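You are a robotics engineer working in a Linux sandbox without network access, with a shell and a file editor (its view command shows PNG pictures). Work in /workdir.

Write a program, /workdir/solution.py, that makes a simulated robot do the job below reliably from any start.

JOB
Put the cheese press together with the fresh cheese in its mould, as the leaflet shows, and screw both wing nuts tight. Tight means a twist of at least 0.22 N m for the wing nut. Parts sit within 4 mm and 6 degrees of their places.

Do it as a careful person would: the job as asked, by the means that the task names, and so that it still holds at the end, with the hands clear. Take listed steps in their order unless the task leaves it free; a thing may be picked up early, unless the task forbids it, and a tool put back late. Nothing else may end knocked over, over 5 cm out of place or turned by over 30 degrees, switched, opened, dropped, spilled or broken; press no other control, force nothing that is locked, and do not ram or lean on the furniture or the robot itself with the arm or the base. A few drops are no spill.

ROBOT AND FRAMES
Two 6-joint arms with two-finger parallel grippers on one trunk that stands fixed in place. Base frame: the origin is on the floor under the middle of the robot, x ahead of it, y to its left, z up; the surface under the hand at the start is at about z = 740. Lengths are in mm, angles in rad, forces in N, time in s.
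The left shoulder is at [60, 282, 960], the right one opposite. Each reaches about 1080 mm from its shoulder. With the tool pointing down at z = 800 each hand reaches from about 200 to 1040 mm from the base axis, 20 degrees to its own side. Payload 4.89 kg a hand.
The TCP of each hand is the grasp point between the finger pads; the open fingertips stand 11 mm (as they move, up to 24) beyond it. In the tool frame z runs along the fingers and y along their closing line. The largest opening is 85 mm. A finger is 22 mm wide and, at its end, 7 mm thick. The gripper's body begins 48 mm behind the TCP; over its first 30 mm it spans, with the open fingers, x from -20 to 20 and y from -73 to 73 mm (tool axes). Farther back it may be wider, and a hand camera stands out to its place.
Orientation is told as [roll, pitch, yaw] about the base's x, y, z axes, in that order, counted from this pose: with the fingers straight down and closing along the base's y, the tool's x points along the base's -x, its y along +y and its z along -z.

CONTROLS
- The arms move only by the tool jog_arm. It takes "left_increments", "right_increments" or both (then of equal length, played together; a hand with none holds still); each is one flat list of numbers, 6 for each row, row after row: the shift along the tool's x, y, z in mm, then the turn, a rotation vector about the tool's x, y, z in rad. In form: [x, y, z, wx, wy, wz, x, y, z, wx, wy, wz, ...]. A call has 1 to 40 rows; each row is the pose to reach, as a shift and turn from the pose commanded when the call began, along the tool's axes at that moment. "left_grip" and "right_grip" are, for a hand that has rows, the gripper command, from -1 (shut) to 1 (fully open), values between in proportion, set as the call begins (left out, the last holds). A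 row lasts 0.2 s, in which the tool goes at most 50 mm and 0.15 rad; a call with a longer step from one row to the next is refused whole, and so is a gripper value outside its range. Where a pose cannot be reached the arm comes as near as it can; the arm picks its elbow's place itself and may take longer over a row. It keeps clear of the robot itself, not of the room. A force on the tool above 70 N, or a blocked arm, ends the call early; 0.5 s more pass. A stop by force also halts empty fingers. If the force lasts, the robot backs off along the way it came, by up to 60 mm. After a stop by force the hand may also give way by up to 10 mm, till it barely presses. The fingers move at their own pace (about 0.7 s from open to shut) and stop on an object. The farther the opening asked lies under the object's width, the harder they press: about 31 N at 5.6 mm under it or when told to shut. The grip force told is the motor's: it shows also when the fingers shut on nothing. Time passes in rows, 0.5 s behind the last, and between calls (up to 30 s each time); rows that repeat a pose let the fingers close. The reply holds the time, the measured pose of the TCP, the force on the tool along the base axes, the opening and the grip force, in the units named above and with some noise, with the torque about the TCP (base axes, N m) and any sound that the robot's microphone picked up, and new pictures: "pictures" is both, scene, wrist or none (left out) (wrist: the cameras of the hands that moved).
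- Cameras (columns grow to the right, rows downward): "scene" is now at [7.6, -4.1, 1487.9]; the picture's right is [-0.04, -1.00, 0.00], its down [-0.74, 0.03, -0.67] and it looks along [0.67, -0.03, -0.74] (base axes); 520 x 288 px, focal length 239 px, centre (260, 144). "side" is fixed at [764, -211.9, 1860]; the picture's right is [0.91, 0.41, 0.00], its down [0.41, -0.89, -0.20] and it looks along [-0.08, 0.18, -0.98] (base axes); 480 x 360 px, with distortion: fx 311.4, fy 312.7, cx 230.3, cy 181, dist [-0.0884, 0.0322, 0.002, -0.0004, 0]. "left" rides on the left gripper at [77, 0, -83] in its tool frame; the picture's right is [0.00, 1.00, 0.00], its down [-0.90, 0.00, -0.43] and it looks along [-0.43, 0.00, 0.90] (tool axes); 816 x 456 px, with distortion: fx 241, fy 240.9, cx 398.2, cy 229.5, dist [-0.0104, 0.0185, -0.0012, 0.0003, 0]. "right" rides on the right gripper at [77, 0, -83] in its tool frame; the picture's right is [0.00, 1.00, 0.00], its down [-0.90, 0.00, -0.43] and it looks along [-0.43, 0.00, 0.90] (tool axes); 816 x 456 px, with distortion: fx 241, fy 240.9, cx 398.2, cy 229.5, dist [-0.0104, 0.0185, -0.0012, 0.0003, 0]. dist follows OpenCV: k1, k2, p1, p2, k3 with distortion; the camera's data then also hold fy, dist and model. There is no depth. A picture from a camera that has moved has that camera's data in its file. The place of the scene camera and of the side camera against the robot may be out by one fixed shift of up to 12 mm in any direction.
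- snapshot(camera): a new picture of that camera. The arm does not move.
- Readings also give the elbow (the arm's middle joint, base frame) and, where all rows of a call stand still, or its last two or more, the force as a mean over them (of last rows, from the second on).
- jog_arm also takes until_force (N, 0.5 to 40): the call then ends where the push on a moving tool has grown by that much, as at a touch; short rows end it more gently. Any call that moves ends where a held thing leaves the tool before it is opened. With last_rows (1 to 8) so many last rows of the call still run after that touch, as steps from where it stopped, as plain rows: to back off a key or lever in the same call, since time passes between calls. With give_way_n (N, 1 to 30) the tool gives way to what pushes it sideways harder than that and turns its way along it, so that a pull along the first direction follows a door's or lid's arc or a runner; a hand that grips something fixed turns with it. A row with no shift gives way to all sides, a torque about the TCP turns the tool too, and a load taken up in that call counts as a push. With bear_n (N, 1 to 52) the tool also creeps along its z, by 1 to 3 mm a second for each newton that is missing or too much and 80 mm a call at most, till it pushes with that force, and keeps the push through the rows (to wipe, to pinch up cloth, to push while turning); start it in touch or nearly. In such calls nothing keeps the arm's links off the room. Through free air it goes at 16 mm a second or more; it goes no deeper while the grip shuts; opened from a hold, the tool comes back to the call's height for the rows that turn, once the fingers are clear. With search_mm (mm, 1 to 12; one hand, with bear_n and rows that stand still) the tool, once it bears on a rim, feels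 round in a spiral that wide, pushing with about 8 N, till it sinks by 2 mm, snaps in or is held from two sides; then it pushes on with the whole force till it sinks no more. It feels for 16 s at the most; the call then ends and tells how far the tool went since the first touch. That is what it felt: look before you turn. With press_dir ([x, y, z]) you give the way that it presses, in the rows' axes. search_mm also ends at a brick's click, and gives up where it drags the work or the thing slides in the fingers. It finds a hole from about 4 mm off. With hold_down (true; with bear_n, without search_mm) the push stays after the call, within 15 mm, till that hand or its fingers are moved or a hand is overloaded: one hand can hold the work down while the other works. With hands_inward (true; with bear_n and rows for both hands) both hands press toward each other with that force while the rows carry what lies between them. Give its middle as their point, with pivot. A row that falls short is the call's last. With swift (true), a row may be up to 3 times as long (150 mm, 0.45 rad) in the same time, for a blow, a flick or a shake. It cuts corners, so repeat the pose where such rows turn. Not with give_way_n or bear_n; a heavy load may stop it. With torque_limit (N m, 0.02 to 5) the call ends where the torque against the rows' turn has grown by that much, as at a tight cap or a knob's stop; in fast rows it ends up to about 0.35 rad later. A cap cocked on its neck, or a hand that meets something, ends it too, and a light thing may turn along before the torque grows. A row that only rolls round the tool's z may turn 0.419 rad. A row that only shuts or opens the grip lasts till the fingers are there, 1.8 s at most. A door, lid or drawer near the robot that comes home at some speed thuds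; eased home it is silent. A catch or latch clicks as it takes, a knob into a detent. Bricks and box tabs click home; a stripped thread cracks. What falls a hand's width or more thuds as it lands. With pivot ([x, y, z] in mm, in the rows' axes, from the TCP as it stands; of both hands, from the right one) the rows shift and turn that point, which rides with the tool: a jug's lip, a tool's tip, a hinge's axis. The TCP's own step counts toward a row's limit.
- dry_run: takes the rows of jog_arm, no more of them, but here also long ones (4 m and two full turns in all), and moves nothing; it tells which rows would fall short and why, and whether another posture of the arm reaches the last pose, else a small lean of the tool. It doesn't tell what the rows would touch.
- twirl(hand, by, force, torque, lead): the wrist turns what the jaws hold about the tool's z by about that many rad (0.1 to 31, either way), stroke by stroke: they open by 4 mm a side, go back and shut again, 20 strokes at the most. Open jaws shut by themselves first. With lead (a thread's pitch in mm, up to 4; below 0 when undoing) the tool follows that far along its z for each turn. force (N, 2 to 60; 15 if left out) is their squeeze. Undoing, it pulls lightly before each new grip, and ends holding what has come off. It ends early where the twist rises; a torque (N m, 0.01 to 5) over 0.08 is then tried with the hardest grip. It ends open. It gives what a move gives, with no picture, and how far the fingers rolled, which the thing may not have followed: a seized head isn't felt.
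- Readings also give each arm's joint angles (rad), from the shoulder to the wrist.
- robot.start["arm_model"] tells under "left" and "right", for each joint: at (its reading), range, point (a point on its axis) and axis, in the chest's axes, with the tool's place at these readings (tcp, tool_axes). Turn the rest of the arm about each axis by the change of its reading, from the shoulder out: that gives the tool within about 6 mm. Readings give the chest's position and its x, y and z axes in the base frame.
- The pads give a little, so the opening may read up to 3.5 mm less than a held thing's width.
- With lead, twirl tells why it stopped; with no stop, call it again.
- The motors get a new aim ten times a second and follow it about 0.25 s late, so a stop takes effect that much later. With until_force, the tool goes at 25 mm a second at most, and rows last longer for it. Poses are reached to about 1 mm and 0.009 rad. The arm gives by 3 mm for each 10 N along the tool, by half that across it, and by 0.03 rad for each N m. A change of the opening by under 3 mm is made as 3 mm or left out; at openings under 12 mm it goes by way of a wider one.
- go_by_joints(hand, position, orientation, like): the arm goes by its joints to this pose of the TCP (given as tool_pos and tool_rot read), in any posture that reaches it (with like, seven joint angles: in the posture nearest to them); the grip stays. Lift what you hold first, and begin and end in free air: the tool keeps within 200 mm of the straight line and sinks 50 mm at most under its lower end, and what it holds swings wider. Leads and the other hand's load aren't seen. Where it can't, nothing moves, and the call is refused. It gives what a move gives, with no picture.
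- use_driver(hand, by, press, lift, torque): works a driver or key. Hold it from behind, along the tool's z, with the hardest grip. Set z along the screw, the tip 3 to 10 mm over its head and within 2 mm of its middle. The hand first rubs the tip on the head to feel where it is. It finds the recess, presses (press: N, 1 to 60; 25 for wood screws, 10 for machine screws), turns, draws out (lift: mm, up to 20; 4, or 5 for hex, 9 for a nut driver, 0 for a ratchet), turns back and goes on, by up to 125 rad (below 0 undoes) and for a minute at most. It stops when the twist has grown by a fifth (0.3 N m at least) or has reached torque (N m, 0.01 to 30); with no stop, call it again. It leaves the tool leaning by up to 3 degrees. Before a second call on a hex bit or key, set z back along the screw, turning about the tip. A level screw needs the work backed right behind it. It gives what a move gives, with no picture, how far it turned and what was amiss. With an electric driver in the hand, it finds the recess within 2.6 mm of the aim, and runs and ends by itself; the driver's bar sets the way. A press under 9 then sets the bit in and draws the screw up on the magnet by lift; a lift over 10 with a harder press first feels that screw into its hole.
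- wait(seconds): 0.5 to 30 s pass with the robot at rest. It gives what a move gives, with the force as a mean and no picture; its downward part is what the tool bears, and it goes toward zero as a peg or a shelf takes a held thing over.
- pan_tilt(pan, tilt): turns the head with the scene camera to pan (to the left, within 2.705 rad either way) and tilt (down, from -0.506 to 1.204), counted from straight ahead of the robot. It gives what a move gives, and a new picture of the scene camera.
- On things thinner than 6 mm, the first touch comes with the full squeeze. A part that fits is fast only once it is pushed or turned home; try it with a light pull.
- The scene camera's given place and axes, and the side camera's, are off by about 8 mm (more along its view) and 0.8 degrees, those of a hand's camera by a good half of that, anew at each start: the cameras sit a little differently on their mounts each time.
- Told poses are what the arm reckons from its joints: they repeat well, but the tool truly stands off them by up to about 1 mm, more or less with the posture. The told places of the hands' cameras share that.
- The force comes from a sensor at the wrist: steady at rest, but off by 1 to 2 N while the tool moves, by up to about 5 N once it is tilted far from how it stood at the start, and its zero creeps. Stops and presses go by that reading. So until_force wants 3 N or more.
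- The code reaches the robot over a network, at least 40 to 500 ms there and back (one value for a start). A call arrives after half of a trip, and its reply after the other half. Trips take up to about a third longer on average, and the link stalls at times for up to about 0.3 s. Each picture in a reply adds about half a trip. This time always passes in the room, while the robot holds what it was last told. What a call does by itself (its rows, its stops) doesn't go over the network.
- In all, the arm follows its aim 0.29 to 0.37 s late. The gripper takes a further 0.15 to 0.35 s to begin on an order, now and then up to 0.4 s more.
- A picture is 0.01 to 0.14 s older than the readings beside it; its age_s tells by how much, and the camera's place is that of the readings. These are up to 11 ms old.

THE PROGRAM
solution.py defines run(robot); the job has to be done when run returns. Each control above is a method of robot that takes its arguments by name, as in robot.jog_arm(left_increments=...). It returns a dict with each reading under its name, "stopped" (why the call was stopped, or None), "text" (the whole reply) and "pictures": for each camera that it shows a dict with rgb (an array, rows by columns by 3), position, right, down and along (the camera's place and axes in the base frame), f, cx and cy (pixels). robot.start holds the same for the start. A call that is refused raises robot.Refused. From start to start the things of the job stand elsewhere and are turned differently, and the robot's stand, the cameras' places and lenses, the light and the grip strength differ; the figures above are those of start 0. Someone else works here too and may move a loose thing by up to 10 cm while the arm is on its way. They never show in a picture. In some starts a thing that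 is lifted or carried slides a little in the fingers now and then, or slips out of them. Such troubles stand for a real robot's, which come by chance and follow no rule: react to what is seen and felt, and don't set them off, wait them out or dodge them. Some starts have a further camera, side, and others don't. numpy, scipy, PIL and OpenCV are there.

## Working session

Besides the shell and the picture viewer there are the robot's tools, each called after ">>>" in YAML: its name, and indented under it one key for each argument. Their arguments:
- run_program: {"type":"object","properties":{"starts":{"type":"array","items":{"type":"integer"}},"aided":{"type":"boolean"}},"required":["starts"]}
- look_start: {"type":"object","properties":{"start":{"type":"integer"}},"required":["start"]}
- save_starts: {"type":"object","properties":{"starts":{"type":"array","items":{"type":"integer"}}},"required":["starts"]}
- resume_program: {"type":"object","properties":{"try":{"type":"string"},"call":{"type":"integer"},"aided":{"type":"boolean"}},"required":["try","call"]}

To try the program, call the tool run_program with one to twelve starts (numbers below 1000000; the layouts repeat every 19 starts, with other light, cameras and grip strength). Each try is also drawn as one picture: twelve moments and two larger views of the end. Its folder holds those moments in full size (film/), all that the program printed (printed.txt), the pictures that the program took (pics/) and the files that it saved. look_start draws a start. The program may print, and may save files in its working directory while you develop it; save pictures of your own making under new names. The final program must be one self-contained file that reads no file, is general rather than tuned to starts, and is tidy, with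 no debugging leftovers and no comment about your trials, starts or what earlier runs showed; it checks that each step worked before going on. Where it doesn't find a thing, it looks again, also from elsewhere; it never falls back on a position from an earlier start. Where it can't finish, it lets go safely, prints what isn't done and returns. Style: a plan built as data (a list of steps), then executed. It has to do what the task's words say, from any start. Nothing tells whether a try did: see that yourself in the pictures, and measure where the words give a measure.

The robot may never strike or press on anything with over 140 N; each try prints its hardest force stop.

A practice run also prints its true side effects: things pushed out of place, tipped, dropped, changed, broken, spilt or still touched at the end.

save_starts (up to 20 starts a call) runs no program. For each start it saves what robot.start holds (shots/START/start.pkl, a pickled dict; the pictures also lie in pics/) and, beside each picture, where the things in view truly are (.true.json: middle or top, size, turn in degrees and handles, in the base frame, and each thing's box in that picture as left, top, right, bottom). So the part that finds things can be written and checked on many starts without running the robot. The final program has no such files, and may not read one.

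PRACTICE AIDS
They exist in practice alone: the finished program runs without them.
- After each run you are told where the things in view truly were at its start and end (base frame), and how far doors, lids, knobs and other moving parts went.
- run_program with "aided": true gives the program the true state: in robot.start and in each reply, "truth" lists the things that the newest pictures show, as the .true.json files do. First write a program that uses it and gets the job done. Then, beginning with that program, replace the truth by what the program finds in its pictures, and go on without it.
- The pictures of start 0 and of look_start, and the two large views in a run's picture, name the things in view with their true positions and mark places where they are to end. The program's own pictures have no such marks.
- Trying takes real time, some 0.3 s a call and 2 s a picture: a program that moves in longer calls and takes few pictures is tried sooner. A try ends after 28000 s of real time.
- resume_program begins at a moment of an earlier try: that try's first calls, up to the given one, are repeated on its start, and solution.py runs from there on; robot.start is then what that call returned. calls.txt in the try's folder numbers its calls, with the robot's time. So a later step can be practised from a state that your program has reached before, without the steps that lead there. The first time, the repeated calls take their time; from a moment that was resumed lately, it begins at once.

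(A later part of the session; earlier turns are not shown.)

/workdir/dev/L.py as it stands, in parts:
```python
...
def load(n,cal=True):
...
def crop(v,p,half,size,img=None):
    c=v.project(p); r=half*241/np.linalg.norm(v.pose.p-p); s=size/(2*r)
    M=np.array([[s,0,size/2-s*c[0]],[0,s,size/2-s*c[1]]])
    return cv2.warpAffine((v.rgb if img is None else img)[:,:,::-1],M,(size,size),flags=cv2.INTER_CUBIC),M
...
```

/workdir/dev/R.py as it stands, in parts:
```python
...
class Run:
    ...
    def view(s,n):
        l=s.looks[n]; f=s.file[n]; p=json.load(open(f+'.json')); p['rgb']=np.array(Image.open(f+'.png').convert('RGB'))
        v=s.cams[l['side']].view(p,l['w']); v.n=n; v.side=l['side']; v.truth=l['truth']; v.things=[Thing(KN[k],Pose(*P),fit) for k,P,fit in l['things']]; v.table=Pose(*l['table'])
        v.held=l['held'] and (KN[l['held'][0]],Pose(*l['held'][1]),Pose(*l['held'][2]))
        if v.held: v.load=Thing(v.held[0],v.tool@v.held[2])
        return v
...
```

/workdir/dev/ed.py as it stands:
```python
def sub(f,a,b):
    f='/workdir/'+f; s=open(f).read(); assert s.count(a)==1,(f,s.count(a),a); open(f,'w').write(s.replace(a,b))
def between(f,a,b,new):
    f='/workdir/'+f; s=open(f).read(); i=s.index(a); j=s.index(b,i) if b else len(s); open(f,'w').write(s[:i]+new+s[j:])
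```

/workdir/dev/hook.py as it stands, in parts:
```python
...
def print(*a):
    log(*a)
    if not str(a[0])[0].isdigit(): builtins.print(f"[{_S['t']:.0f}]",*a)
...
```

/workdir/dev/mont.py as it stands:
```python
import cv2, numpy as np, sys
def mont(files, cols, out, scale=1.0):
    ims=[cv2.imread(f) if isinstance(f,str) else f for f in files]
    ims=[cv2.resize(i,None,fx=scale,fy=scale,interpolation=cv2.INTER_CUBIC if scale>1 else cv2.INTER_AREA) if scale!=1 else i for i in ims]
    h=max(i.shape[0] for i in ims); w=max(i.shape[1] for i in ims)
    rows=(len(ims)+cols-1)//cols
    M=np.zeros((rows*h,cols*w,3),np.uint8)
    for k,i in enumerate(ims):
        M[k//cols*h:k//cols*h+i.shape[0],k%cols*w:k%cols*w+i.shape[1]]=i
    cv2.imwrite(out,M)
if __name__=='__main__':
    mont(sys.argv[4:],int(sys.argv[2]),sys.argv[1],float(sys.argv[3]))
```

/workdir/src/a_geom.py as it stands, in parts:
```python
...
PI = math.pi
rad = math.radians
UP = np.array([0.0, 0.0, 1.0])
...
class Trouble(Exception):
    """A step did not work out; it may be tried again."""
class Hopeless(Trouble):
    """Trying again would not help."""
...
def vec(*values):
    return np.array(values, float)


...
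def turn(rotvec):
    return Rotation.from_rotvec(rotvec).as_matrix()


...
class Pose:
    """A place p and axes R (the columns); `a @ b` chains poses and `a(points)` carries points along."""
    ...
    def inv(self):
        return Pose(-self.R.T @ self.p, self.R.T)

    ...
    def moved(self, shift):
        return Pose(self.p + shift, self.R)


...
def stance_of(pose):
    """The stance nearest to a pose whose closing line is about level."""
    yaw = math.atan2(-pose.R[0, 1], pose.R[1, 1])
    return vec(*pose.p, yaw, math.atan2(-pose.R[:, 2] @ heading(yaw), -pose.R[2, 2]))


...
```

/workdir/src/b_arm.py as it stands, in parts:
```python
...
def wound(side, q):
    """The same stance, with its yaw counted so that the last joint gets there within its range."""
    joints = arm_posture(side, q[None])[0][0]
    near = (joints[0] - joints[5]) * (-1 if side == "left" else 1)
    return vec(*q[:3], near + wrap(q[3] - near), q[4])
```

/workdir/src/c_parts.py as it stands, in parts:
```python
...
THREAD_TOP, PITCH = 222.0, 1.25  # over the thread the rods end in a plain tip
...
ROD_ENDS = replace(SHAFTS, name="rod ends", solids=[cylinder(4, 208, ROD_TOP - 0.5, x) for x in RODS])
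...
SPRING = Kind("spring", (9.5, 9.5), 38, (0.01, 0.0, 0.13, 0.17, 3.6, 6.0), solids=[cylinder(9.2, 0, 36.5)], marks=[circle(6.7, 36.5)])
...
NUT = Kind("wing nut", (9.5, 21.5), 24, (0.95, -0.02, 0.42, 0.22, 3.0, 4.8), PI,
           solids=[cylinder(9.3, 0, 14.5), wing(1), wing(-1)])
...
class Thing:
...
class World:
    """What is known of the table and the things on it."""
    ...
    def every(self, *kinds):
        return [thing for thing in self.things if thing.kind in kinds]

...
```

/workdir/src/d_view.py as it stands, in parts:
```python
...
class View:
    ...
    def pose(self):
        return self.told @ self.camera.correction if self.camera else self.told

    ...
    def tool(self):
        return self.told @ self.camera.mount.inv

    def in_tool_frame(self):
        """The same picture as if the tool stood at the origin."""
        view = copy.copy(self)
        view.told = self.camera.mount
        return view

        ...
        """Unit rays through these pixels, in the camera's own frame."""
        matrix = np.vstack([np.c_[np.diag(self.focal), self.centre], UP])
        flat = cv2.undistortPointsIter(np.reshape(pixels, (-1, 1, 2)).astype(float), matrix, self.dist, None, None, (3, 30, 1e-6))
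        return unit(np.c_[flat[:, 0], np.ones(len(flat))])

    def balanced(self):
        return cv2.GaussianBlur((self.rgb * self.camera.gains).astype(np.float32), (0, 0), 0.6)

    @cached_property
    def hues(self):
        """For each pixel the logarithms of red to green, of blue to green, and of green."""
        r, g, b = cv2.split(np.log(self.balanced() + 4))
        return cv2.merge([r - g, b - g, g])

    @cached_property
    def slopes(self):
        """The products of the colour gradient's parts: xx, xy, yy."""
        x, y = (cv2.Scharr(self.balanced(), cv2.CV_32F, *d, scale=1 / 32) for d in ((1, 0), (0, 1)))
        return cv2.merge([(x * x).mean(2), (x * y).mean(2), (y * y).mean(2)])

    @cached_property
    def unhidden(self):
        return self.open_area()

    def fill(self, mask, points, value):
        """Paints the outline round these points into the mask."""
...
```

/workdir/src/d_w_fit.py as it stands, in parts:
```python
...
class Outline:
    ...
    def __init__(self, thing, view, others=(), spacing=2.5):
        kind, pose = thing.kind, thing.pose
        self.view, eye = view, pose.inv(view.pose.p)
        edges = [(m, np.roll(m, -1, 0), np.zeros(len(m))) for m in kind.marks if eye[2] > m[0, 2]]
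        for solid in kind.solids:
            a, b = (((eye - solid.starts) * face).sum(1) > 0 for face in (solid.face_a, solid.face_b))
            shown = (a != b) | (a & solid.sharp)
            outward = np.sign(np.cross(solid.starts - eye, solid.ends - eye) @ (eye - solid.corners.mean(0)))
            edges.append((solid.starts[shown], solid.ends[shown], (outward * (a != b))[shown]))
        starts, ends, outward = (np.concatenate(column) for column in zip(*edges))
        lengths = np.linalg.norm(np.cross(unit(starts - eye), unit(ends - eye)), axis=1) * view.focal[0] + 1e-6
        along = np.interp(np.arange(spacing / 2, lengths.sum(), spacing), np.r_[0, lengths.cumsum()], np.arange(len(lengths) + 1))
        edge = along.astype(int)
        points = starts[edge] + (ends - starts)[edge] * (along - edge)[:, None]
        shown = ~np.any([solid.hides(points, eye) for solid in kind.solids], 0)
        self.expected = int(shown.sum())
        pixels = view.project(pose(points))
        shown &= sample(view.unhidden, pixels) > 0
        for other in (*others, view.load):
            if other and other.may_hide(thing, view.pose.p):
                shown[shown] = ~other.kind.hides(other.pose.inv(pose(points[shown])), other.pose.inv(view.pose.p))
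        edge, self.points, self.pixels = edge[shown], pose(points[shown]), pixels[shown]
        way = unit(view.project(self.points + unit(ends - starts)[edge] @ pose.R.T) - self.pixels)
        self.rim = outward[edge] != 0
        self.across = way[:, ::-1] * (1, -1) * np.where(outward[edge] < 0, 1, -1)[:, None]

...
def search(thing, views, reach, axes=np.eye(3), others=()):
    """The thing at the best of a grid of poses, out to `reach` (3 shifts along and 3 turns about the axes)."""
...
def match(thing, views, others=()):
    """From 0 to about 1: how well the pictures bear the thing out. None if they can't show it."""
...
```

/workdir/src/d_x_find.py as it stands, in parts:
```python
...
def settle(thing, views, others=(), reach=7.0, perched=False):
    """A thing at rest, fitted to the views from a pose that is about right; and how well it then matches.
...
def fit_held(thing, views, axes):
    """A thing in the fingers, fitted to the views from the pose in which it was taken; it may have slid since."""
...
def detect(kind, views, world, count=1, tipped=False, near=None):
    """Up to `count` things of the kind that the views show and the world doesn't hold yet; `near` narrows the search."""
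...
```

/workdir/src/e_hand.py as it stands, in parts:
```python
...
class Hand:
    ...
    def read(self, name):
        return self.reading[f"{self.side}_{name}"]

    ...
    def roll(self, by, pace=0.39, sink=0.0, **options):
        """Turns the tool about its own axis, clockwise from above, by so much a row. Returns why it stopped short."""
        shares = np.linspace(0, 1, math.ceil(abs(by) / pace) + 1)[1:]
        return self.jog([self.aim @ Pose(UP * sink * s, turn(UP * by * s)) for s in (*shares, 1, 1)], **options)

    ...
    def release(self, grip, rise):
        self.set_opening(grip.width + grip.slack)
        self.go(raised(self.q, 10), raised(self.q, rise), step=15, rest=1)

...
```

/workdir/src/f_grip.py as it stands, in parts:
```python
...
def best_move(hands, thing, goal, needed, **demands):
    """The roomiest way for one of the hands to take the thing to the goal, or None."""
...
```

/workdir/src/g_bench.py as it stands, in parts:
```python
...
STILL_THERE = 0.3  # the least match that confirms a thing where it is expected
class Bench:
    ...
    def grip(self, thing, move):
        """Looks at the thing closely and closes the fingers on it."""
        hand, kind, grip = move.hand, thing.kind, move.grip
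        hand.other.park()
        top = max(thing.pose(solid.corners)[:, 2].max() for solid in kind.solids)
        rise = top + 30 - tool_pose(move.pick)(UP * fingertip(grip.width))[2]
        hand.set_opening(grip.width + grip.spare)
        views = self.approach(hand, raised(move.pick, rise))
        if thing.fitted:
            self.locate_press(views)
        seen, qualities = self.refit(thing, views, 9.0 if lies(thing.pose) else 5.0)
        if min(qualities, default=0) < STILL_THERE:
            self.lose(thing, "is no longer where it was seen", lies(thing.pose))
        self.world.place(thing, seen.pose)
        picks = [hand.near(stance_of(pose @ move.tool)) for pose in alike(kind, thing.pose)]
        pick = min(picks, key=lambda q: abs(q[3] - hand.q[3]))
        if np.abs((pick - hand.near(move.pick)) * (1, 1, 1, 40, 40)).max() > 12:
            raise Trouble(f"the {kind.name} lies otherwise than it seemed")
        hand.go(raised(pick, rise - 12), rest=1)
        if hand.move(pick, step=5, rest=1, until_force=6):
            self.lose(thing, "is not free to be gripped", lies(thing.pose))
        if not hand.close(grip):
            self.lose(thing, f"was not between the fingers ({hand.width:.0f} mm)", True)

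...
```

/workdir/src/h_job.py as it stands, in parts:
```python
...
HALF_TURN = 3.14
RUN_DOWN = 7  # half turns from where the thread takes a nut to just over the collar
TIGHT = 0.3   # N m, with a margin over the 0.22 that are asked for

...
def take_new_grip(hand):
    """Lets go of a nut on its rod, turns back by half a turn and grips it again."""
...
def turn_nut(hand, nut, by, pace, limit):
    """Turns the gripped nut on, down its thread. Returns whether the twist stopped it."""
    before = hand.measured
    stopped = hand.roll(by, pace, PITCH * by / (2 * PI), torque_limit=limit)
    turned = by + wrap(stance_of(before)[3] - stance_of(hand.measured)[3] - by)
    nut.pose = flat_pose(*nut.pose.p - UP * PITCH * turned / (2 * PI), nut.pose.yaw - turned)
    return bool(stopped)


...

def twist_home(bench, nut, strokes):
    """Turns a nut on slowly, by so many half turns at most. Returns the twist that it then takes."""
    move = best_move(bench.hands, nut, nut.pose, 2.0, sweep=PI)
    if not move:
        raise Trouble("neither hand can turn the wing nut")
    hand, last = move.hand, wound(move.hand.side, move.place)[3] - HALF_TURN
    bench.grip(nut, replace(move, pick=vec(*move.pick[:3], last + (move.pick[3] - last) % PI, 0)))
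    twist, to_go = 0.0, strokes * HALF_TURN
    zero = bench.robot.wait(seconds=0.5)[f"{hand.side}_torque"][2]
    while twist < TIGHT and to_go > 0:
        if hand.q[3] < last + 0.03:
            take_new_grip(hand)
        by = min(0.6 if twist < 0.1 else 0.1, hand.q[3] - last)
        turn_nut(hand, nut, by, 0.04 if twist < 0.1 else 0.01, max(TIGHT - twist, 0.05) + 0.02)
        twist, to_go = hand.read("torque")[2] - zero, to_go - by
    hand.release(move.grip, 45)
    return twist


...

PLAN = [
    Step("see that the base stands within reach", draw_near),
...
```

```bash
cd /workdir && ls runs/023_start50 && grep -n "tighten both" runs/023_start50/log.txt && awk '/tighten both/{f=1} f' runs/023_start50/log.txt | grep -E "turned|trouble|takes|gripped" | cut -c1-200 | head -70
```

```text
calls.txt
film
film.png
log.txt
looks.pkl
pics
printed.txt
solution.py
238:[1194|555] 17. tighten both wing nuts
398:[1605|733] Not done: tighten both wing nuts.
[1207|563]   gripped wing nut right w 43.0 f 32.5 at [808.8 -36.8 985.3  -2.    0. ] place [806.6 -35.8 984.6   1.    0. ] merit -5
[1210|565]   turned 0.05 z 956.4 T 0.02 F [0.1 0.  1. ] w 43.0  []
[1220|569]   turned 0.60 z 956.3 T 0.0 F [0.1 0.  0.1] w 43.0  []
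[1225|570]   turned 0.60 z 956.2 T 0.0 F [ 0.  -0.4  0.2] w 43.0  []
[1229|571]   turned 0.60 z 956.1 T 0.05 F [-0.1 -0.8  0.5] w 43.0  []
[1234|572]   turned 0.60 z 955.9 T 0.04 F [0.2 0.1 0.3] w 43.0  []
[1238|573]   turned 0.60 z 955.8 T 0.03 F [4.5 0.6 0.5] w 43.0  []
[1240|574]   turned 0.14 z 955.8 T 0.05 F [5.1 0.7 0.3] w 43.0  []
[1251|578]   turned 0.60 z 955.7 T 0.06 F [5.3 0.5 0.7] w 43.0  []
[1254|579]   turned 0.10 z 955.6 T 0.03 F [ 4.2 -0.5  0.3] w 43.0  []
[1259|580]   turned 0.60 z 955.5 T 0.03 F [ 3.9 -0.5  0.8] w 43.0  []
[1263|581]   turned 0.60 z 955.4 T 0.05 F [ 3.8 -0.3  0.5] w 43.0  []
[1268|582]   turned 0.60 z 955.3 T 0.03 F [ 0.2 -0.3  0.9] w 43.0  []
[1272|583]   turned 0.60 z 955.2 T 0.02 F [-0.1  0.1 -0.2] w 43.0  []
[1274|584]   turned 0.04 z 955.2 T 0.05 F [0.4 0.3 0.1] w 43.0  []
[1284|588]   turned 0.60 z 955.0 T 0.05 F [-0.6  0.   0.1] w 43.0  []
[1289|589]   turned 0.60 z 954.9 T 0.05 F [ 0.1 -0.2  0.7] w 43.0  []
[1293|590]   turned 0.60 z 954.8 T 0.04 F [ 0.  -0.1  0.7] w 43.0  []
[1297|591]   turned 0.60 z 954.7 T 0.04 F [-0.4 -0.1  0.2] w 43.0  []
[1302|592]   turned 0.60 z 954.6 T 0.02 F [0.2 0.2 0.1] w 43.0  []
[1304|593]   turned 0.14 z 954.5 T 0.06 F [ 0.2 -0.2  0.2] w 43.0  []
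[1307|595]   a wing nut takes 0.10 N m
[1332|604]   gripped wing nut left w 43.0 f 31.8 at [641.1 -51.4 982.6  -1.5   0. ] place [638.9 -51.1 984.2   1.6   0. ] merit 1
[1344|609]   turned 0.60 z 953.6 T 0.03 F [-3.3  1.2  1.5] w 43.0  []
[1348|610]   turned 0.60 z 953.4 T 0.0 F [-3.3  1.3  1.3] w 43.0  []
[1353|611]   turned 0.60 z 953.3 T 0.03 F [-3.6  0.8  1.2] w 43.0  []
[1357|612]   turned 0.60 z 953.2 T 0.02 F [-3.9  0.9  1.4] w 43.0  []
[1361|613]   turned 0.60 z 953.1 T 0.02 F [-3.4  0.9  1.5] w 43.0  []
[1364|614]   turned 0.16 z 953.0 T 0.03 F [-3.   1.   1.4] w 43.0  []
[1375|618]   turned 0.60 z 952.9 T 0.04 F [-2.9  0.8  1. ] w 43.0  []
[1379|619]   turned 0.60 z 952.8 T 0.03 F [-4.1  1.4  0.9] w 43.0  []
[1383|620]   turned 0.60 z 952.7 T 0.01 F [-4.4  1.   1.3] w 43.0  []
[1388|621]   turned 0.60 z 952.6 T 0.03 F [-4.7  0.7  0.7] w 43.0  []
[1392|622]   turned 0.60 z 952.4 T 0.03 F [-4.8  1.4  1.1] w 43.0  []
[1394|623]   turned 0.14 z 952.4 T 0.02 F [-4.3  0.8  0.9] w 43.0  []
[1405|627]   turned 0.60 z 952.3 T 0.04 F [-2.9  0.5  2.7] w 43.0  []
[1410|628]   turned 0.60 z 952.2 T 0.02 F [-3.6  1.5  3.4] w 43.0  []
[1414|629]   turned 0.60 z 952.1 T 0.03 F [-3.   0.9  3.2] w 43.0  []
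[1418|630]   turned 0.60 z 951.9 T 0.02 F [-3.8  1.1  3.3] w 43.0  []
[1423|631]   turned 0.60 z 951.8 T 0.03 F [-4.2  1.9  3.9] w 43.0  []
[1425|632]   turned 0.14 z 951.8 T 0.04 F [-3.5  0.9  0.9] w 43.0  []
[1428|634]   a wing nut takes 0.06 N m
[1452|643]   gripped wing nut right w 43.0 f 32.5 at [808.7 -36.7 983.1  -2.1   0. ] place [810.  -37.  981.5   1.    0. ] merit -6
[1464|648]   turned 0.60 z 954.0 T 0.06 F [ 4.3 -0.1 -0.5] w 43.0  []
[1468|649]   turned 0.60 z 953.9 T 0.07 F [ 3.5 -1.2  0.8] w 43.0  []
[1473|650]   turned 0.60 z 953.8 T 0.07 F [ 4.4 -0.5  0.4] w 43.0  []
[1477|651]   turned 0.60 z 953.7 T 0.07 F [ 2.9 -1.   0.2] w 43.0  []
[1481|652]   turned 0.60 z 953.6 T 0.06 F [ 3.2 -0.8  0.2] w 43.0  []
[1484|653]   turned 0.17 z 953.5 T 0.06 F [ 3.4 -1.1  0.1] w 43.0  []
[1494|657]   turned 0.60 z 953.4 T 0.05 F [ 0.5 -1.5  3.4] w 43.0  []
[1497|659]   turned 0.60 z 953.3 T -0.08 F [-0.1 -0.6  0.5] w 43.0 stop [('base', [725.0, -45.0, 858.0], -175.0, 0), (' bar', [725.0, -45.0, 886.0], -175.0, 0), (' nut', [809.0, -37.0, 966.0], -84.0, 
[1499|661]   turned 0.60 z 953.3 T -0.07 F [0.1 0.1 0.5] w 43.0 stop [('base', [725.0, -45.0, 858.0], -175.0, 0), (' bar', [725.0, -45.0, 886.0], -175.0, 0), (' nut', [809.0, -37.0, 966.0], -83.0, 0),
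[1501|663]   turned 0.60 z 953.3 T -0.09 F [-0.6 -0.3  0.8] w 43.8 stop [('base', [725.0, -45.0, 858.0], -175.0, 0), (' bar', [725.0, -45.0, 886.0], -175.0, 0), (' nut', [809.0, -37.0, 966.0], -83.0, 
[1503|665]   turned 0.60 z 953.3 T -0.08 F [ 0.2 -0.8 -0.1] w 43.8 stop [('base', [725.0, -45.0, 858.0], -175.0, 0), (' bar', [725.0, -45.0, 886.0], -175.0, 0), (' nut', [809.0, -37.0, 966.0], -84.0, 
[1504|667]   turned 0.60 z 953.3 T -0.09 F [-0.5 -0.1  0.2] w 43.8 stop [('base', [725.0, -45.0, 858.0], -175.0, 0), (' bar', [725.0, -45.0, 886.0], -175.0, 0), (' nut', [809.0, -37.0, 966.0], -83.0, 
[1506|669]   turned 0.60 z 953.3 T -0.07 F [-0.3 -0.2  0.2] w 43.0 stop [('base', [725.0, -45.0, 858.0], -175.0, 0), (' bar', [725.0, -45.0, 886.0], -175.0, 0), (' nut', [809.0, -37.0, 966.0], -83.0, 
[1511|670]   trouble: it has slipped out of the fingers
[1520|677]   trouble: the wing nut lies otherwise than it seemed
[1537|687]   gripped wing nut right w 43.0 f 32.7 at [808.2 -36.4 983.1   0.3   0. ] place [808.8 -36.5 982.6   1.    0. ] merit -6
[1541|690]   turned 0.60 z 954.1 T -0.08 F [-0.3 -0.5  0.7] w 43.0 stop [('base', [725.0, -44.0, 858.0], -175.0, 0), (' bar', [725.0, -44.0, 886.0], -175.0, 0), (' nut', [809.0, -37.0, 966.0], -83.0, 
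[1543|692]   turned 0.60 z 954.1 T -0.09 F [ 0.1 -0.1  0.1] w 43.8 stop [('base', [725.0, -44.0, 858.0], -175.0, 0), (' bar', [725.0, -44.0, 886.0], -175.0, 0), (' nut', [809.0, -37.0, 966.0], -83.0, 
[1545|694]   turned 0.60 z 954.1 T -0.11 F [ 0.1 -0.3  0.3] w 43.8 stop [('base', [725.0, -44.0, 858.0], -175.0, 0), (' bar', [725.0, -44.0, 886.0], -175.0, 0), (' nut', [809.0, -37.0, 966.0], -83.0, 
[1547|696]   turned 0.60 z 954.1 T -0.07 F [ 0.1 -0.6  0.3] w 43.8 stop [('base', [725.0, -44.0, 858.0], -175.0, 0), (' bar', [725.0, -44.0, 886.0], -175.0, 0), (' nut', [809.0, -37.0, 966.0], -83.0, 
[1549|698]   turned 0.60 z 954.1 T -0.08 F [-0.1 -0.3  1.1] w 43.0 stop [('base', [725.0, -44.0, 858.0], -175.0, 0), (' bar', [725.0, -44.0, 886.0], -175.0, 0), (' nut', [809.0, -37.0, 966.0], -82.0, 
[1553|699]   trouble: it has slipped out of the fingers
[1562|705]   trouble: the wing nut lies otherwise than it seemed
[1579|714]   gripped wing nut right w 43.0 f 29.8 at [808.4 -36.4 983.1   0.2   0. ] place [808.5 -36.3 982.9   1.    0. ] merit -6
[1582|717]   turned 0.60 z 954.1 T -0.07 F [0.4 0.  0.7] w 43.0 stop [('base', [725.0, -45.0, 858.0], -175.0, 0), (' bar', [725.0, -44.0, 886.0], -175.0, 0), (' nut', [809.0, -37.0, 966.0], -83.0, 0),
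[1584|719]   turned 0.60 z 954.1 T -0.09 F [-1.4 -0.3  0.5] w 43.8 stop [('base', [725.0, -45.0, 858.0], -175.0, 0), (' bar', [725.0, -44.0, 886.0], -175.0, 0), (' nut', [809.0, -37.0, 966.0], -83.0, 
[1586|721]   turned 0.60 z 954.1 T -0.08 F [ 0.6 -0.3  0.4] w 43.8 stop [('base', [725.0, -45.0, 858.0], -175.0, 0), (' bar', [725.0, -44.0, 886.0], -175.0, 0), (' nut', [809.0, -37.0, 966.0], -83.0, 
```

```bash
cd /workdir && awk '/screw a wing nut/{f=1} f' runs/023_start50/log.txt | grep -E "turned|trouble|screw|lower" | cut -c1-150 | head -30; cat runs/023_start50/calls.txt | tail -3 | cut -c1-200
```

```text
[796|375] 15. screw a wing nut down a rod
[828|388]   lower short 0.9 F [-1.  -0.9  1.6] off [-0.  -0.   0.9] stop
[869|409]   lower short 14.7 F [-0.3  0.   0.9] off [-0.5 -0.4 14.7] stop
[874|411]   lower short 1.7 F [0.4 0.7 1.3] off [0.  0.  1.7] stop
[891|418]   turned 3.14 z 957.4 T 0.01 F [0.  0.5 1.2] w 43.0  [('base', [723.0, -43.0, 858.0], -176.0, 0), (' bar', [723.0, -43.0, 887.0], -176.0, 0)
[903|423]   turned 3.14 z 956.8 T 0.01 F [0.2 0.1 3.4] w 43.0  [('base', [723.0, -43.0, 858.0], -176.0, 0), (' bar', [723.0, -43.0, 887.0], -176.0, 0)
[915|428]   turned 3.14 z 956.2 T -0.04 F [0.4 0.2 1. ] w 43.0  [('base', [723.0, -43.0, 858.0], -176.0, 0), (' bar', [723.0, -43.0, 887.0], -176.0, 0
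[926|433]   turned 3.14 z 955.6 T 0.0 F [-0.1  0.4  1. ] w 43.0  [('base', [723.0, -43.0, 858.0], -176.0, 0), (' bar', [723.0, -43.0, 887.0], -176.0, 
[937|438]   turned 3.14 z 954.9 T -0.02 F [0.4 0.  0.8] w 43.0  [('base', [723.0, -43.0, 858.0], -176.0, 0), (' bar', [723.0, -43.0, 887.0], -176.0, 0
[948|443]   turned 3.14 z 954.3 T -0.01 F [-0.2  0.5  0.9] w 43.0  [('base', [723.0, -43.0, 858.0], -176.0, 0), (' bar', [723.0, -43.0, 887.0], -176.0
[958|448]   turned 3.14 z 953.7 T -0.02 F [-0.2  0.5  1.8] w 43.0  [('base', [723.0, -43.0, 858.0], -176.0, 0), (' bar', [723.0, -43.0, 887.0], -176.0
[962|450] 16. screw a wing nut down a rod
[996|464]   lower short 0.5 F [ 0.6 -0.1  0.7] off [-0.4 -0.7  0.5] stop
[1006|471]   trouble: the wing nut is no longer where it was seen
[1056|494]   lower short 2.1 F [-1.1 -0.9  2. ] off [0.2 0.4 2.1] stop
[1093|514]   lower short 14.2 F [ 0.4 -1.  -0.3] off [-0.1 -0.3 14.2] stop
[1105|516]   lower short 0.7 F [ 0.4 -0.8  0.7] off [0.  0.  0.7] stop
[1122|523]   turned 3.14 z 959.4 T 0.01 F [-0.7 -0.3  0.1] w 43.0  [('base', [725.0, -45.0, 858.0], -175.0, 0), (' bar', [724.0, -45.0, 887.0], -175.0
[1133|528]   turned 3.14 z 958.8 T 0.03 F [-1.  -0.5  0.4] w 43.0  [('base', [725.0, -45.0, 858.0], -175.0, 0), (' bar', [724.0, -45.0, 887.0], -175.0
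[1145|533]   turned 3.14 z 958.1 T 0.03 F [-1.3 -0.4  0.3] w 43.0  [('base', [725.0, -45.0, 858.0], -175.0, 0), (' bar', [724.0, -45.0, 887.0], -175.0
[1156|538]   turned 3.14 z 957.5 T 0.02 F [-0.5 -0.4  0.8] w 43.0  [('base', [725.0, -45.0, 858.0], -175.0, 0), (' bar', [724.0, -45.0, 887.0], -175.0
[1168|543]   turned 3.14 z 956.9 T 0.03 F [-1.1  0.   0.1] w 43.0  [('base', [725.0, -45.0, 858.0], -175.0, 0), (' bar', [724.0, -45.0, 887.0], -175.0
[1180|548]   turned 3.14 z 956.3 T 0.03 F [-1.7 -0.4  0.2] w 43.0  [('base', [725.0, -45.0, 858.0], -175.0, 0), (' bar', [724.0, -45.0, 887.0], -175.0
[1190|553]   turned 3.14 z 955.6 T -0.02 F [-1.6 -0.6  0.5] w 43.0  [('base', [725.0, -45.0, 858.0], -175.0, 0), (' bar', [724.0, -45.0, 887.0], -175.
[1210|565]   turned 0.05 z 956.4 T 0.02 F [0.1 0.  1. ] w 43.0  []
[1220|569]   turned 0.60 z 956.3 T 0.0 F [0.1 0.  0.1] w 43.0  []
[1225|570]   turned 0.60 z 956.2 T 0.0 F [ 0.  -0.4  0.2] w 43.0  []
[1229|571]   turned 0.60 z 956.1 T 0.05 F [-0.1 -0.8  0.5] w 43.0  []
[1234|572]   turned 0.60 z 955.9 T 0.04 F [0.2 0.1 0.3] w 43.0  []
[1238|573]   turned 0.60 z 955.8 T 0.03 F [4.5 0.6 0.5] w 43.0  []
732 1602.7 s snapshot
733 1604.6 s jog_arm
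734 1611.2 s jog_arm
```

```bash
cd /workdir/dev && cat > e1.py <<'EOF'
from ed import *
f='src/h_job.py'
between(f,'def twist_home(bench, nut, strokes):','PLAN = [','''def twist_home(bench, nut):
    """Turns a nut on slowly, by a few half turns at most. Returns whether it has taken the full twist."""
    move = best_move(bench.hands, nut, nut.pose, 2.0, sweep=PI)
    if not move:
        raise Trouble("neither hand can turn the wing nut")
    hand, last = move.hand, wound(move.hand.side, move.place)[3] - HALF_TURN
    bench.grip(nut, replace(move, pick=vec(*move.pick[:3], last + (move.pick[3] - last) % PI, 0)))
    zero = bench.robot.wait(seconds=0.5)[f"{hand.side}_torque"][2]
    tight, to_go = False, 3 * HALF_TURN
    while not tight and to_go > 0:
        if hand.q[3] < last + 0.03:
            take_new_grip(hand)
        by = np.clip(hand.q[3] - last, 0.15, 1.1)
        tight = turn_nut(hand, nut, by, 0.03, TIGHT - np.clip(hand.read("torque")[2] - zero, -0.1, 0.2))
        to_go -= by
    hand.release(move.grip, 45)
    return tight


def tighten(bench, step):
    """Turns the nuts by turns, so that the bar stays level, till both are tight and the first has stayed so."""
    in_a_row = 0
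    for nut in bench.world.every(NUT)[::-1] * 6:
        in_a_row = in_a_row + 1 if twist_home(bench, nut) else 0
        if in_a_row == 3:
            return
    raise Hopeless("the wing nuts do not come tight")


''')
sub(f,'RUN_DOWN = 7  #','RUN_DOWN = 9  #')
sub(f,'TIGHT = 0.3   #','TIGHT = 0.32  #')
sub(f,'''    stopped = hand.roll(by, pace, PITCH * by / (2 * PI), torque_limit=limit)
''','''    stopped = hand.roll(by, pace, PITCH * by / (2 * PI), torque_limit=float(limit))
    if stopped and "torque grew" not in stopped:
        raise Trouble(f"the hand was stopped while it turned the wing nut ({stopped})")
''')
sub('src/g_bench.py','if min(qualities, default=0) < STILL_THERE:','if (max if thing.fitted else min)(qualities, default=0) < STILL_THERE:')
EOF
python e1.py; cat ed.py; grep -n "stop" ../runs/023_start50/log.txt | grep torque_limit | cut -c1-330 | head -3; grep -n "" ../runs/023_start46/log.txt | tail -22 | cut -c1-170
```

```text
def sub(f,a,b):
    f='/workdir/'+f; s=open(f).read(); assert s.count(a)==1,(f,s.count(a),a); open(f,'w').write(s.replace(a,b))
def between(f,a,b,new):
    f='/workdir/'+f; s=open(f).read(); i=s.index(a); j=s.index(b,i) if b else len(s); open(f,'w').write(s[:i]+new+s[j:])
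343:[1497|658]    > jog_arm {'torque_limit': 0.28} pos [809.1 -36.9 982.7] F [-0.1 -0.6  0.5] T [0.06, 0.0, -0.08] w 43.0 stopped in row 11 (right hand): the torque grew by the amount asked; the commanded pose is now the measured one 
345:[1499|660]    > jog_arm {'torque_limit': 0.41000000000000003} pos [809.2 -36.9 982.5] F [0.1 0.1 0.5] T [-0.01, 0.0, -0.07] w 43.0 stopped in row 3 (right hand): the torque grew by the amount asked; the commanded pose is now the measured one 
347:[1501|662]    > jog_arm {'torque_limit': 0.4} pos [809.5 -36.8 982.3] F [-0.6 -0.3  0.8] T [0.1, -0.05, -0.09] w 43.8 stopped in row 3 (right hand): the torque grew by the amount asked; the commanded pose is now the measured one 
117:[520|264]   refit spacer shift [-0.4  0.   2.3] q [1.03, 1.03] err [-0.1  1.1  1.3] tilt 3.9/0
118:[520|264]   seated spacer off [0.4 0.1 0. ] z 156.8 
119:[520|264] 11. slide a spring onto a rod
120:[530|269]   refit spring shift [-0.4 -0.8  0.1] q [0.95, 0.9] err [-1.5  1.2 -0.4] tilt 0.0/0
121:[536|272]   gripped spring right w 18.9 f 37.2 at [ 565.5 -151.8  783.7   -1.6    0. ] place [ 744.2 -121.8  953.    -0.5    0. ] merit -5
122:[542|275]   held spring shift [-4.1  0.3 -0.6] turn [ -0.1 -12.8   0. ] q 0.46 err [ 2.6 -1.8  0. ] tilt 12.9/0 w 18.9
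123:[545|277]   held spring shift [-4.4  0.4 -0.3] turn [ -0.1 -12.7   0. ] q 0.54 err [ 2.3 -1.2 -0.6] tilt 12.8/0 w 18.9
124:[547|279]   held spring shift [-0.8  0.5  0. ] turn [-0.8 -3.1 -0. ] q 0.33 err [-0.8  0.6 -0.8] tilt 3.2/0 w 18.9
125:[547|279]   refit press base shift [-0.3 -0.1 -0.1] q [0.95, 1.02, 0.97] err [-0.7  1.1  0.3] tilt 0.0/0 dyaw -0.0
126:[547|279]   refit rod ends shift [-0.1  0.1  0. ] q [0.83, 0.94, 0.98] err [-0.3  1.  -1.1] tilt 0.0/0 dyaw -0.0
127:[558|282]   lower short -3.2 F [ 0.3 -0.1  1.1] off [-0.1 -0.  -3.2] 
128:[565|288]   refit press base shift [0.1 0.3 0.2] q [0.97, 0.97] err [-0.5  1.4  0.5] tilt 0.0/0 dyaw -0.0
129:[565|288]   refit spring shift [ 0.5  1.2 -0.2] q [0.38, 0.71] err [ 1.4  0.5 -1.2] tilt 2.1/0
130:[565|288]   seated spring off [ 1.   0.9 -0. ] z 168.3 
131:[565|288] 12. slide a spring onto a rod
132:[574|293]   refit spring shift [-0.1  0.   0.2] q [0.92, 0.95] err [-0.9  1.4 -0.4] tilt 0.0/0
133:[580|296]   gripped spring right w 18.9 f 40.8 at [ 644.1 -367.6  783.6   -0.3    0. ] place [731.9  48.1 953.1  -0.3   0. ] merit -4
134:[584|298]    > jog_arm {} pos [ 674.1 -238.4  829.9] F [0.1 0.4 0.2] T [-0.05, 0.01, 0.0] w 8.5 stopped in row 7 (right hand): the held thing left the tool; the comma
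135:[584|298]   trouble: it has slipped out of the fingers
136:[750|363]   trouble: the spring is nowhere to be seen
137:[752|364] Not done: slide a spring onto a rod; slide a collar onto a rod; slide a collar onto a rod; screw a wing nut down a rod; screw a wing nut down a rod; tighten
138:[757|365] real 771 cpu 38
```

```bash
cd /workdir/dev && python - <<'EOF'
from ed import *
f='src/h_job.py'
sub(f,'np.clip(hand.q[3] - last, 0.15, 1.1)','np.clip(hand.q[3] - last, 0.15, 0.75)')
sub(f,'turn_nut(hand, nut, by, 0.03,','turn_nut(hand, nut, by, 0.02,')
EOF
cat > s8.py <<'EOF'
from R import *
r=Run('023_start46'); ns=[n for n in r.looks if n>298]; print(ns)
V=[r.view(n) for n in ns[:6]]
for v in V: print(v.n,v.side,v.pose.p,[ (t['centre'],t['yaw'],t['tilt']) for t in v.truth if t['name']=='press spring'])
p=vec(624,-295,750)
ims=[crop(v,p,45,260)[0] for v in V]
cv2.imwrite('/workdir/v/a.png',np.vstack([np.hstack(ims[:3]),np.hstack(ims[3:])]))
EOF
OMP_NUM_THREADS=1 python s8.py
```

```text
[302, 304, 307, 309, 312, 314, 316, 318, 320, 322, 324, 327, 330, 332, 334, 336, 338, 341, 344, 346, 348, 351, 354, 356, 358, 360, 363]
302 right [ 581.83 -237.29  993.28] [([743.0, -121.0, 929.0], -14.0, 0), ([624.0, -295.0, 750.0], -84.0, 90)]
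304 right [ 719.49 -158.63  993.28] [([743.0, -121.0, 929.0], -14.0, 0), ([624.0, -295.0, 750.0], -84.0, 90)]
307 right [ 717.68 -316.26  993.3 ] [([743.0, -121.0, 929.0], -14.0, 0), ([624.0, -295.0, 750.0], -84.0, 90)]
309 right [ 583.08 -393.06  993.1 ] [([743.0, -121.0, 929.0], -14.0, 0), ([624.0, -295.0, 750.0], -84.0, 90)]
312 right [ 584.99 -235.54  993.9 ] [([743.0, -121.0, 929.0], -14.0, 0), ([624.0, -295.0, 750.0], -84.0, 90)]
314 right [ 447.33 -313.3   993.49] [([743.0, -121.0, 929.0], -14.0, 0), ([624.0, -295.0, 750.0], -84.0, 90)]
```

View /workdir/v/a.png

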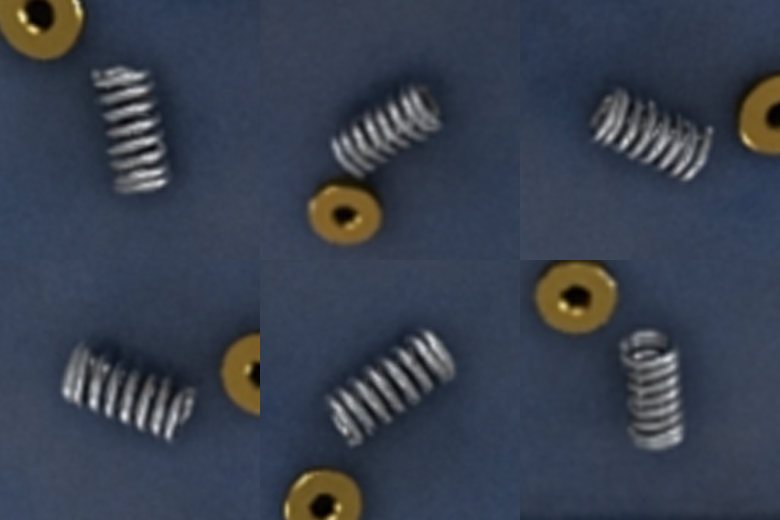

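```bash
cd /workdir/dev && cat > s8.py <<'EOF'
from R import *
import L
r=Run('023_start46'); V=[r.view(n) for n in (302,304,307)]
W=World(V[0].table,V[0].things,True)
_s=settle
def settle2(t,*a,**k):
    r=_s(t,*a,**k); print(t.centre,round(t.pose.lean,2),'->',r[0].centre,np.round(r[0].pose.R[:,2],2),round(r[1],2)); return r
L.settle=settle2
print(L.detect(SPRING,V,W,tipped=True,near=vec(674,-238,740)))
EOF
OMP_NUM_THREADS=1 python s8.py | head -30
```

```text
[ 631.96 -291.97  757.83] 0.0 -> [ 633.07 -293.84  757.68] [0. 0. 1.] 0.11
[ 623.95 -293.96  748.03] 1.57 -> [ 624.05 -294.13  748.36] [1.  0.1 0. ] 0.28
[ 621.95 -293.96  748.03] 1.57 -> [ 622.77 -294.09  748.36] [-1.  -0.1  0. ] 0.29
[ 623.95 -293.96  748.03] 1.57 -> [ 624.1  -294.09  748.41] [0.99 0.1  0.  ] 0.28
[ 623.95 -293.96  748.03] 1.57 -> [ 624.08 -295.49  748.04] [0.98 0.21 0.  ] 0.2
[ 621.95 -295.96  748.03] 1.57 -> [ 622.62 -294.95  748.  ] [-0.99 -0.14  0.  ] 0.26
[ 611.95 -293.95  757.83] 0.0 -> [ 621.26 -293.69  758.06] [0. 0. 1.] 0.1
[828.12 -98.13 757.83] 0.0 -> [ 825.29 -105.99  757.84] [0. 0. 1.] 0.27
[ 830.09 -128.13  757.83] 0.0 -> [ 821.41 -117.27  757.83] [0. 0. 1.] 0.0
[ 605.95 -303.94  748.03] 1.57 -> [ 596.08 -314.59  748.1 ] [-0.56 -0.83  0.  ] 0.06
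[ 830.1  -122.13  748.03] 1.57 -> [ 830.1  -122.13  748.03] [-0.53 -0.85  0.  ] 0.0
[ 828.1  -122.13  748.03] 1.57 -> [ 817.24 -123.49  748.03] [-0.17 -0.99  0.  ] 0.0
[ 826.1  -120.13  748.03] 1.57 -> [ 826.1  -120.13  748.03] [0.01 1.   0.  ] 0.0
[ 830.1  -120.13  748.03] 1.57 -> [ 830.1  -120.13  748.03] [0.51 0.86 0.  ] 0.0
[ 609.96 -287.95  748.03] 1.57 -> [ 613.74 -300.05  747.98] [-0.48  0.88  0.  ] 0.08
[824.12 -98.12 748.03] 1.57 -> [824.12 -98.12 748.03] [0.01 1.   0.  ] 0.0
[ 830.11 -100.13  748.03] 1.57 -> [ 830.11 -100.13  748.03] [-0.49  0.87  0.  ] 0.0
[ 643.95 -299.98  748.03] 1.57 -> [ 638.02 -295.5   748.04] [ 0.95 -0.32  0.  ] 0.06
[ 826.09 -130.13  748.03] 1.57 -> [ 826.05 -126.12  748.04] [1.   0.01 0.  ] 0.0
[ 832.09 -132.13  748.03] 1.57 -> [ 821.23 -124.89  748.03] [ 0.99 -0.14  0.  ] 0.0
[]
```

```bash
cd /workdir && grep -h " held " runs/023_*/log.txt runs/022_*/log.txt | python -c "
import sys,re,numpy as np,collections
D=collections.defaultdict(list)
for l in sys.stdin:
    m=re.search(r'held (.*) shift \[(.*?)\] turn \[(.*?)\] q ([\d.]+) err \[(.*?)\] tilt ([\d.]+)/(\d+)',l)
    if m: D[m[1]].append([float(m[4]),*map(float,m[5].split()),float(m[6])-float(m[7])])
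for k,v in D.items():
    v=np.array(v); e=np.hypot(v[:,1],v[:,2]); print(f'{k:14} n {len(v):3} q min {v[:,0].min():.2f} med {np.median(v[:,0]):.2f} exy med {np.median(e):.1f} max {e.max():.1f} ez max {abs(v[:,3]).max():.1f} tilt err max {abs(v[:,4]).max():.1f}')
"; ls runs/022*/looks.pkl runs/023*/looks.pkl
```

```text
whey tray      n  16 q min 0.79 med 0.98 exy med 1.0 max 2.9 ez max 3.6 tilt err max 1.3
strainer       n  18 q min 0.39 med 0.86 exy med 1.2 max 1.8 ez max 3.7 tilt err max 1.7
mould          n  22 q min 0.69 med 0.88 exy med 1.2 max 2.3 ez max 2.4 tilt err max 0.6
cheese         n  24 q min 0.71 med 0.82 exy med 1.0 max 1.7 ez max 3.3 tilt err max 2.2
follower       n  22 q min 0.39 med 0.54 exy med 1.4 max 2.2 ez max 4.7 tilt err max 3.4
pusher block   n  21 q min 0.56 med 0.76 exy med 1.0 max 2.3 ez max 2.1 tilt err max 1.2
bar            n  21 q min 0.47 med 0.70 exy med 1.0 max 3.2 ez max 3.8 tilt err max 1.6
spacer         n  36 q min 0.49 med 0.80 exy med 1.1 max 2.2 ez max 1.6 tilt err max 2.4
spring         n  33 q min 0.33 med 0.56 exy med 1.2 max 6.5 ez max 5.4 tilt err max 15.4
collar         n  30 q min 0.50 med 0.67 exy med 1.5 max 5.6 ez max 7.0 tilt err max 4.1
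wing nut       n  62 q min 0.00 med 0.63 exy med 1.3 max 3.3 ez max 26.7 tilt err max 7.4
runs/022_start39/looks.pkl
runs/022_start41/looks.pkl
runs/022_start43/looks.pkl
runs/022_start45/looks.pkl
runs/023_start42/looks.pkl
runs/023_start44/looks.pkl
runs/023_start46/looks.pkl
runs/023_start50/looks.pkl
```

```bash
cd /workdir/dev && cat > s9.py <<'EOF'
from R import *
ims=[]
for name in ('023_start46','023_start50'):
    r=Run(name)
    ns=[n for n,l in r.looks.items() if l['held'] and l['held'][0]=='spring'][:3]
    for n in ns:
        v=r.view(n); t=Thing(SPRING,v.tool@v.held[1]); im,M=crop(v,t.centre,38,260); ims.append(im)
cv2.imwrite('/workdir/v/a.png',np.vstack([np.hstack(ims[:3]),np.hstack(ims[3:6])]))
EOF
OMP_NUM_THREADS=1 python s9.py
```

```text
(no output)
```

View /workdir/v/a.png

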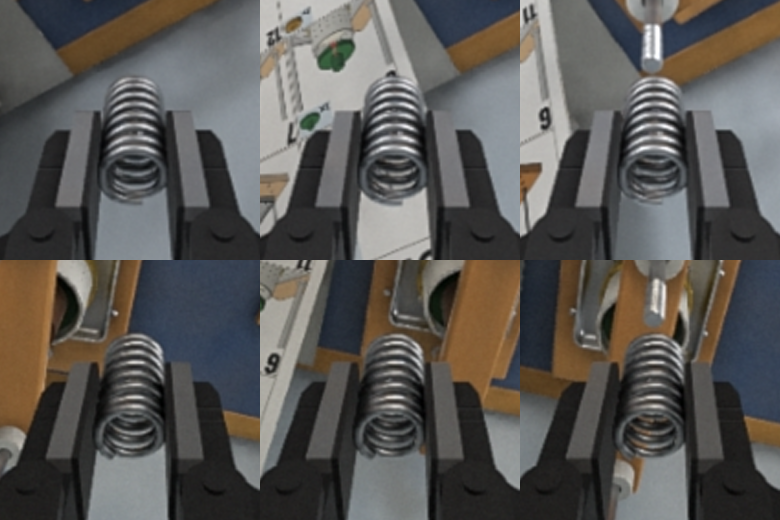

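```bash
cd /workdir/dev && python - <<'EOF'
from ed import *
sub('src/d_view.py','''    @cached_property
    def unhidden(self):''','''    @cached_property
    def gaps_closed(self):
        """The same view with thin dark lines filled in, so that the coils of a spring make one shape."""
        view = copy.copy(self)
        view.__dict__.pop("hues", None), view.__dict__.pop("slopes", None)
        view.rgb = cv2.morphologyEx(self.rgb, cv2.MORPH_CLOSE, cv2.getStructuringElement(cv2.MORPH_ELLIPSE, (CLOSE, CLOSE)))
        return view

    @cached_property
    def unhidden(self):''')
sub('src/d_w_fit.py','''        self.view, eye = view, pose.inv(view.pose.p)
''','''        self.view, eye = view.gaps_closed if kind is SPRING else view, pose.inv(view.pose.p)
''')
EOF
cat > s10.py <<'EOF'
from R import *
import L,collections
runs=[Run(n.split('/')[-2]) for n in sorted(glob.glob('/workdir/runs/02[23]*/looks.pkl'))]
def tp(t):
    k=SPRING
    if t['tilt']>45: R=turn(UP*(rad(t['yaw'])+PI/2))@turn((0,PI/2,0))
    else: R=np.eye(3)
    return Pose(vec(*t['centre'])-R@k.middle,R)
for C in (1,5,7,9):
    L.CLOSE=C; D=collections.defaultdict(list); rng=np.random.default_rng(0)
    for r in runs:
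        ns=list(r.looks); gl=[]
        for i,n in enumerate(ns):
            l=r.looks[n]; T=[t for t in l['truth'] if t['name']=='press spring']
            if l['held'] and l['held'][0]=='spring' and T:
                v=r.view(n); v.load=None; gl=gl[-2:]+[v.in_tool_frame()]
                h=fit_held(Thing(SPRING,v.held[1]),gl,v.tool.R.T@turn(UP*stance_of(v.tool)[3])); t=Thing(SPRING,v.tool@h.pose)
                x=min(T,key=lambda x:np.linalg.norm(t.centre-x['centre'])); e=t.centre-x['centre']
                D['held'].append((match(t,[v]) or 0,np.hypot(*e[:2]),abs(e[2]),abs(math.degrees(t.pose.lean)-x['tilt'])))
                continue
            gl=[]
            if i%2 or i==0 or r.looks[ns[i-1]]['side']!=l['side']: continue
            for x in T:
                V=None
                c=vec(*x['centre']); P=json.load(open(r.file[n]+'.json'))['position']
                if np.linalg.norm(c-P)>300 or rng.random()>(1 if x['tilt']>45 else .25): continue
                V=[r.view(ns[i-1]),r.view(n)]
                if not any(np.abs(vec(*y['centre'])-c).max()<2 for y in V[0].truth if y['name']=='press spring'): continue
                oth=[t for t in V[1].things if t.kind is not ROD_ENDS and np.linalg.norm(t.centre-c)>12]
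                g=Thing(SPRING,tp(x).moved(np.r_[rng.normal(0,2,2),0]))
                if match(g,V,oth) is None: continue
                t,q=settle(g,V,oth,5.0); e=t.centre-c
                D['lying' if x['tilt']>45 else 'rod' if c[2]>800 else 'upright'].append((q,np.hypot(*e[:2]),abs(e[2]),0))
    for k,v in D.items():
        v=np.array(v); print(C,f'{k:8} n {len(v):3} q min {v[:,0].min():.2f} p10 {np.percentile(v[:,0],10):.2f} med {np.median(v[:,0]):.2f} exy med {np.median(v[:,1]):.1f} max {v[:,1].max():.1f} ez max {v[:,2].max():.1f} tilt max {v[:,3].max():.1f} n>5 {(v[:,3]>5).sum()}')
EOF
time OMP_NUM_THREADS=1 python s10.py
```

```text
1 upright  n  15 q min 0.60 p10 0.64 med 0.87 exy med 1.4 max 6.2 ez max 0.8 tilt max 0.0 n>5 0
1 held     n  33 q min 0.35 p10 0.45 med 0.56 exy med 1.3 max 7.3 ez max 6.1 tilt max 15.4 n>5 8
1 rod      n  21 q min 0.00 p10 0.02 med 0.32 exy med 2.7 max 6.9 ez max 0.5 tilt max 0.0 n>5 0
1 lying    n   3 q min 0.10 p10 0.13 med 0.26 exy med 1.3 max 8.5 ez max 0.4 tilt max 0.0 n>5 0
5 upright  n  15 q min 0.59 p10 0.66 med 0.85 exy med 1.4 max 4.0 ez max 1.1 tilt max 0.0 n>5 0
5 held     n  33 q min 0.22 p10 0.34 med 0.52 exy med 1.0 max 2.5 ez max 5.5 tilt max 9.0 n>5 3
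5 rod      n  21 q min 0.00 p10 0.00 med 0.26 exy med 2.1 max 7.3 ez max 0.8 tilt max 0.0 n>5 0
5 lying    n   3 q min 0.21 p10 0.27 med 0.51 exy med 1.5 max 3.5 ez max 0.7 tilt max 0.0 n>5 0
7 upright  n  15 q min 0.56 p10 0.61 med 0.83 exy med 1.4 max 5.2 ez max 1.1 tilt max 0.0 n>5 0
7 held     n  33 q min 0.20 p10 0.27 med 0.48 exy med 1.0 max 2.6 ez max 5.2 tilt max 8.9 n>5 3
7 rod      n  21 q min 0.00 p10 0.00 med 0.26 exy med 2.5 max 7.3 ez max 1.0 tilt max 0.0 n>5 0
7 lying    n   3 q min 0.18 p10 0.24 med 0.48 exy med 1.4 max 2.4 ez max 0.6 tilt max 0.0 n>5 0
9 upright  n  15 q min 0.52 p10 0.55 med 0.83 exy med 1.5 max 5.3 ez max 0.8 tilt max 0.0 n>5 0
9 held     n  33 q min 0.11 p10 0.20 med 0.42 exy med 1.0 max 3.7 ez max 5.4 tilt max 9.6 n>5 1
9 rod      n  21 q min 0.00 p10 0.00 med 0.27 exy med 2.7 max 6.8 ez max 0.9 tilt max 0.0 n>5 0
9 lying    n   3 q min 0.23 p10 0.26 med 0.39 exy med 2.1 max 2.5 ez max 0.7 tilt max 0.0 n>5 0
real	0m42.350s
user	0m40.866s
sys	0m0.797s
```

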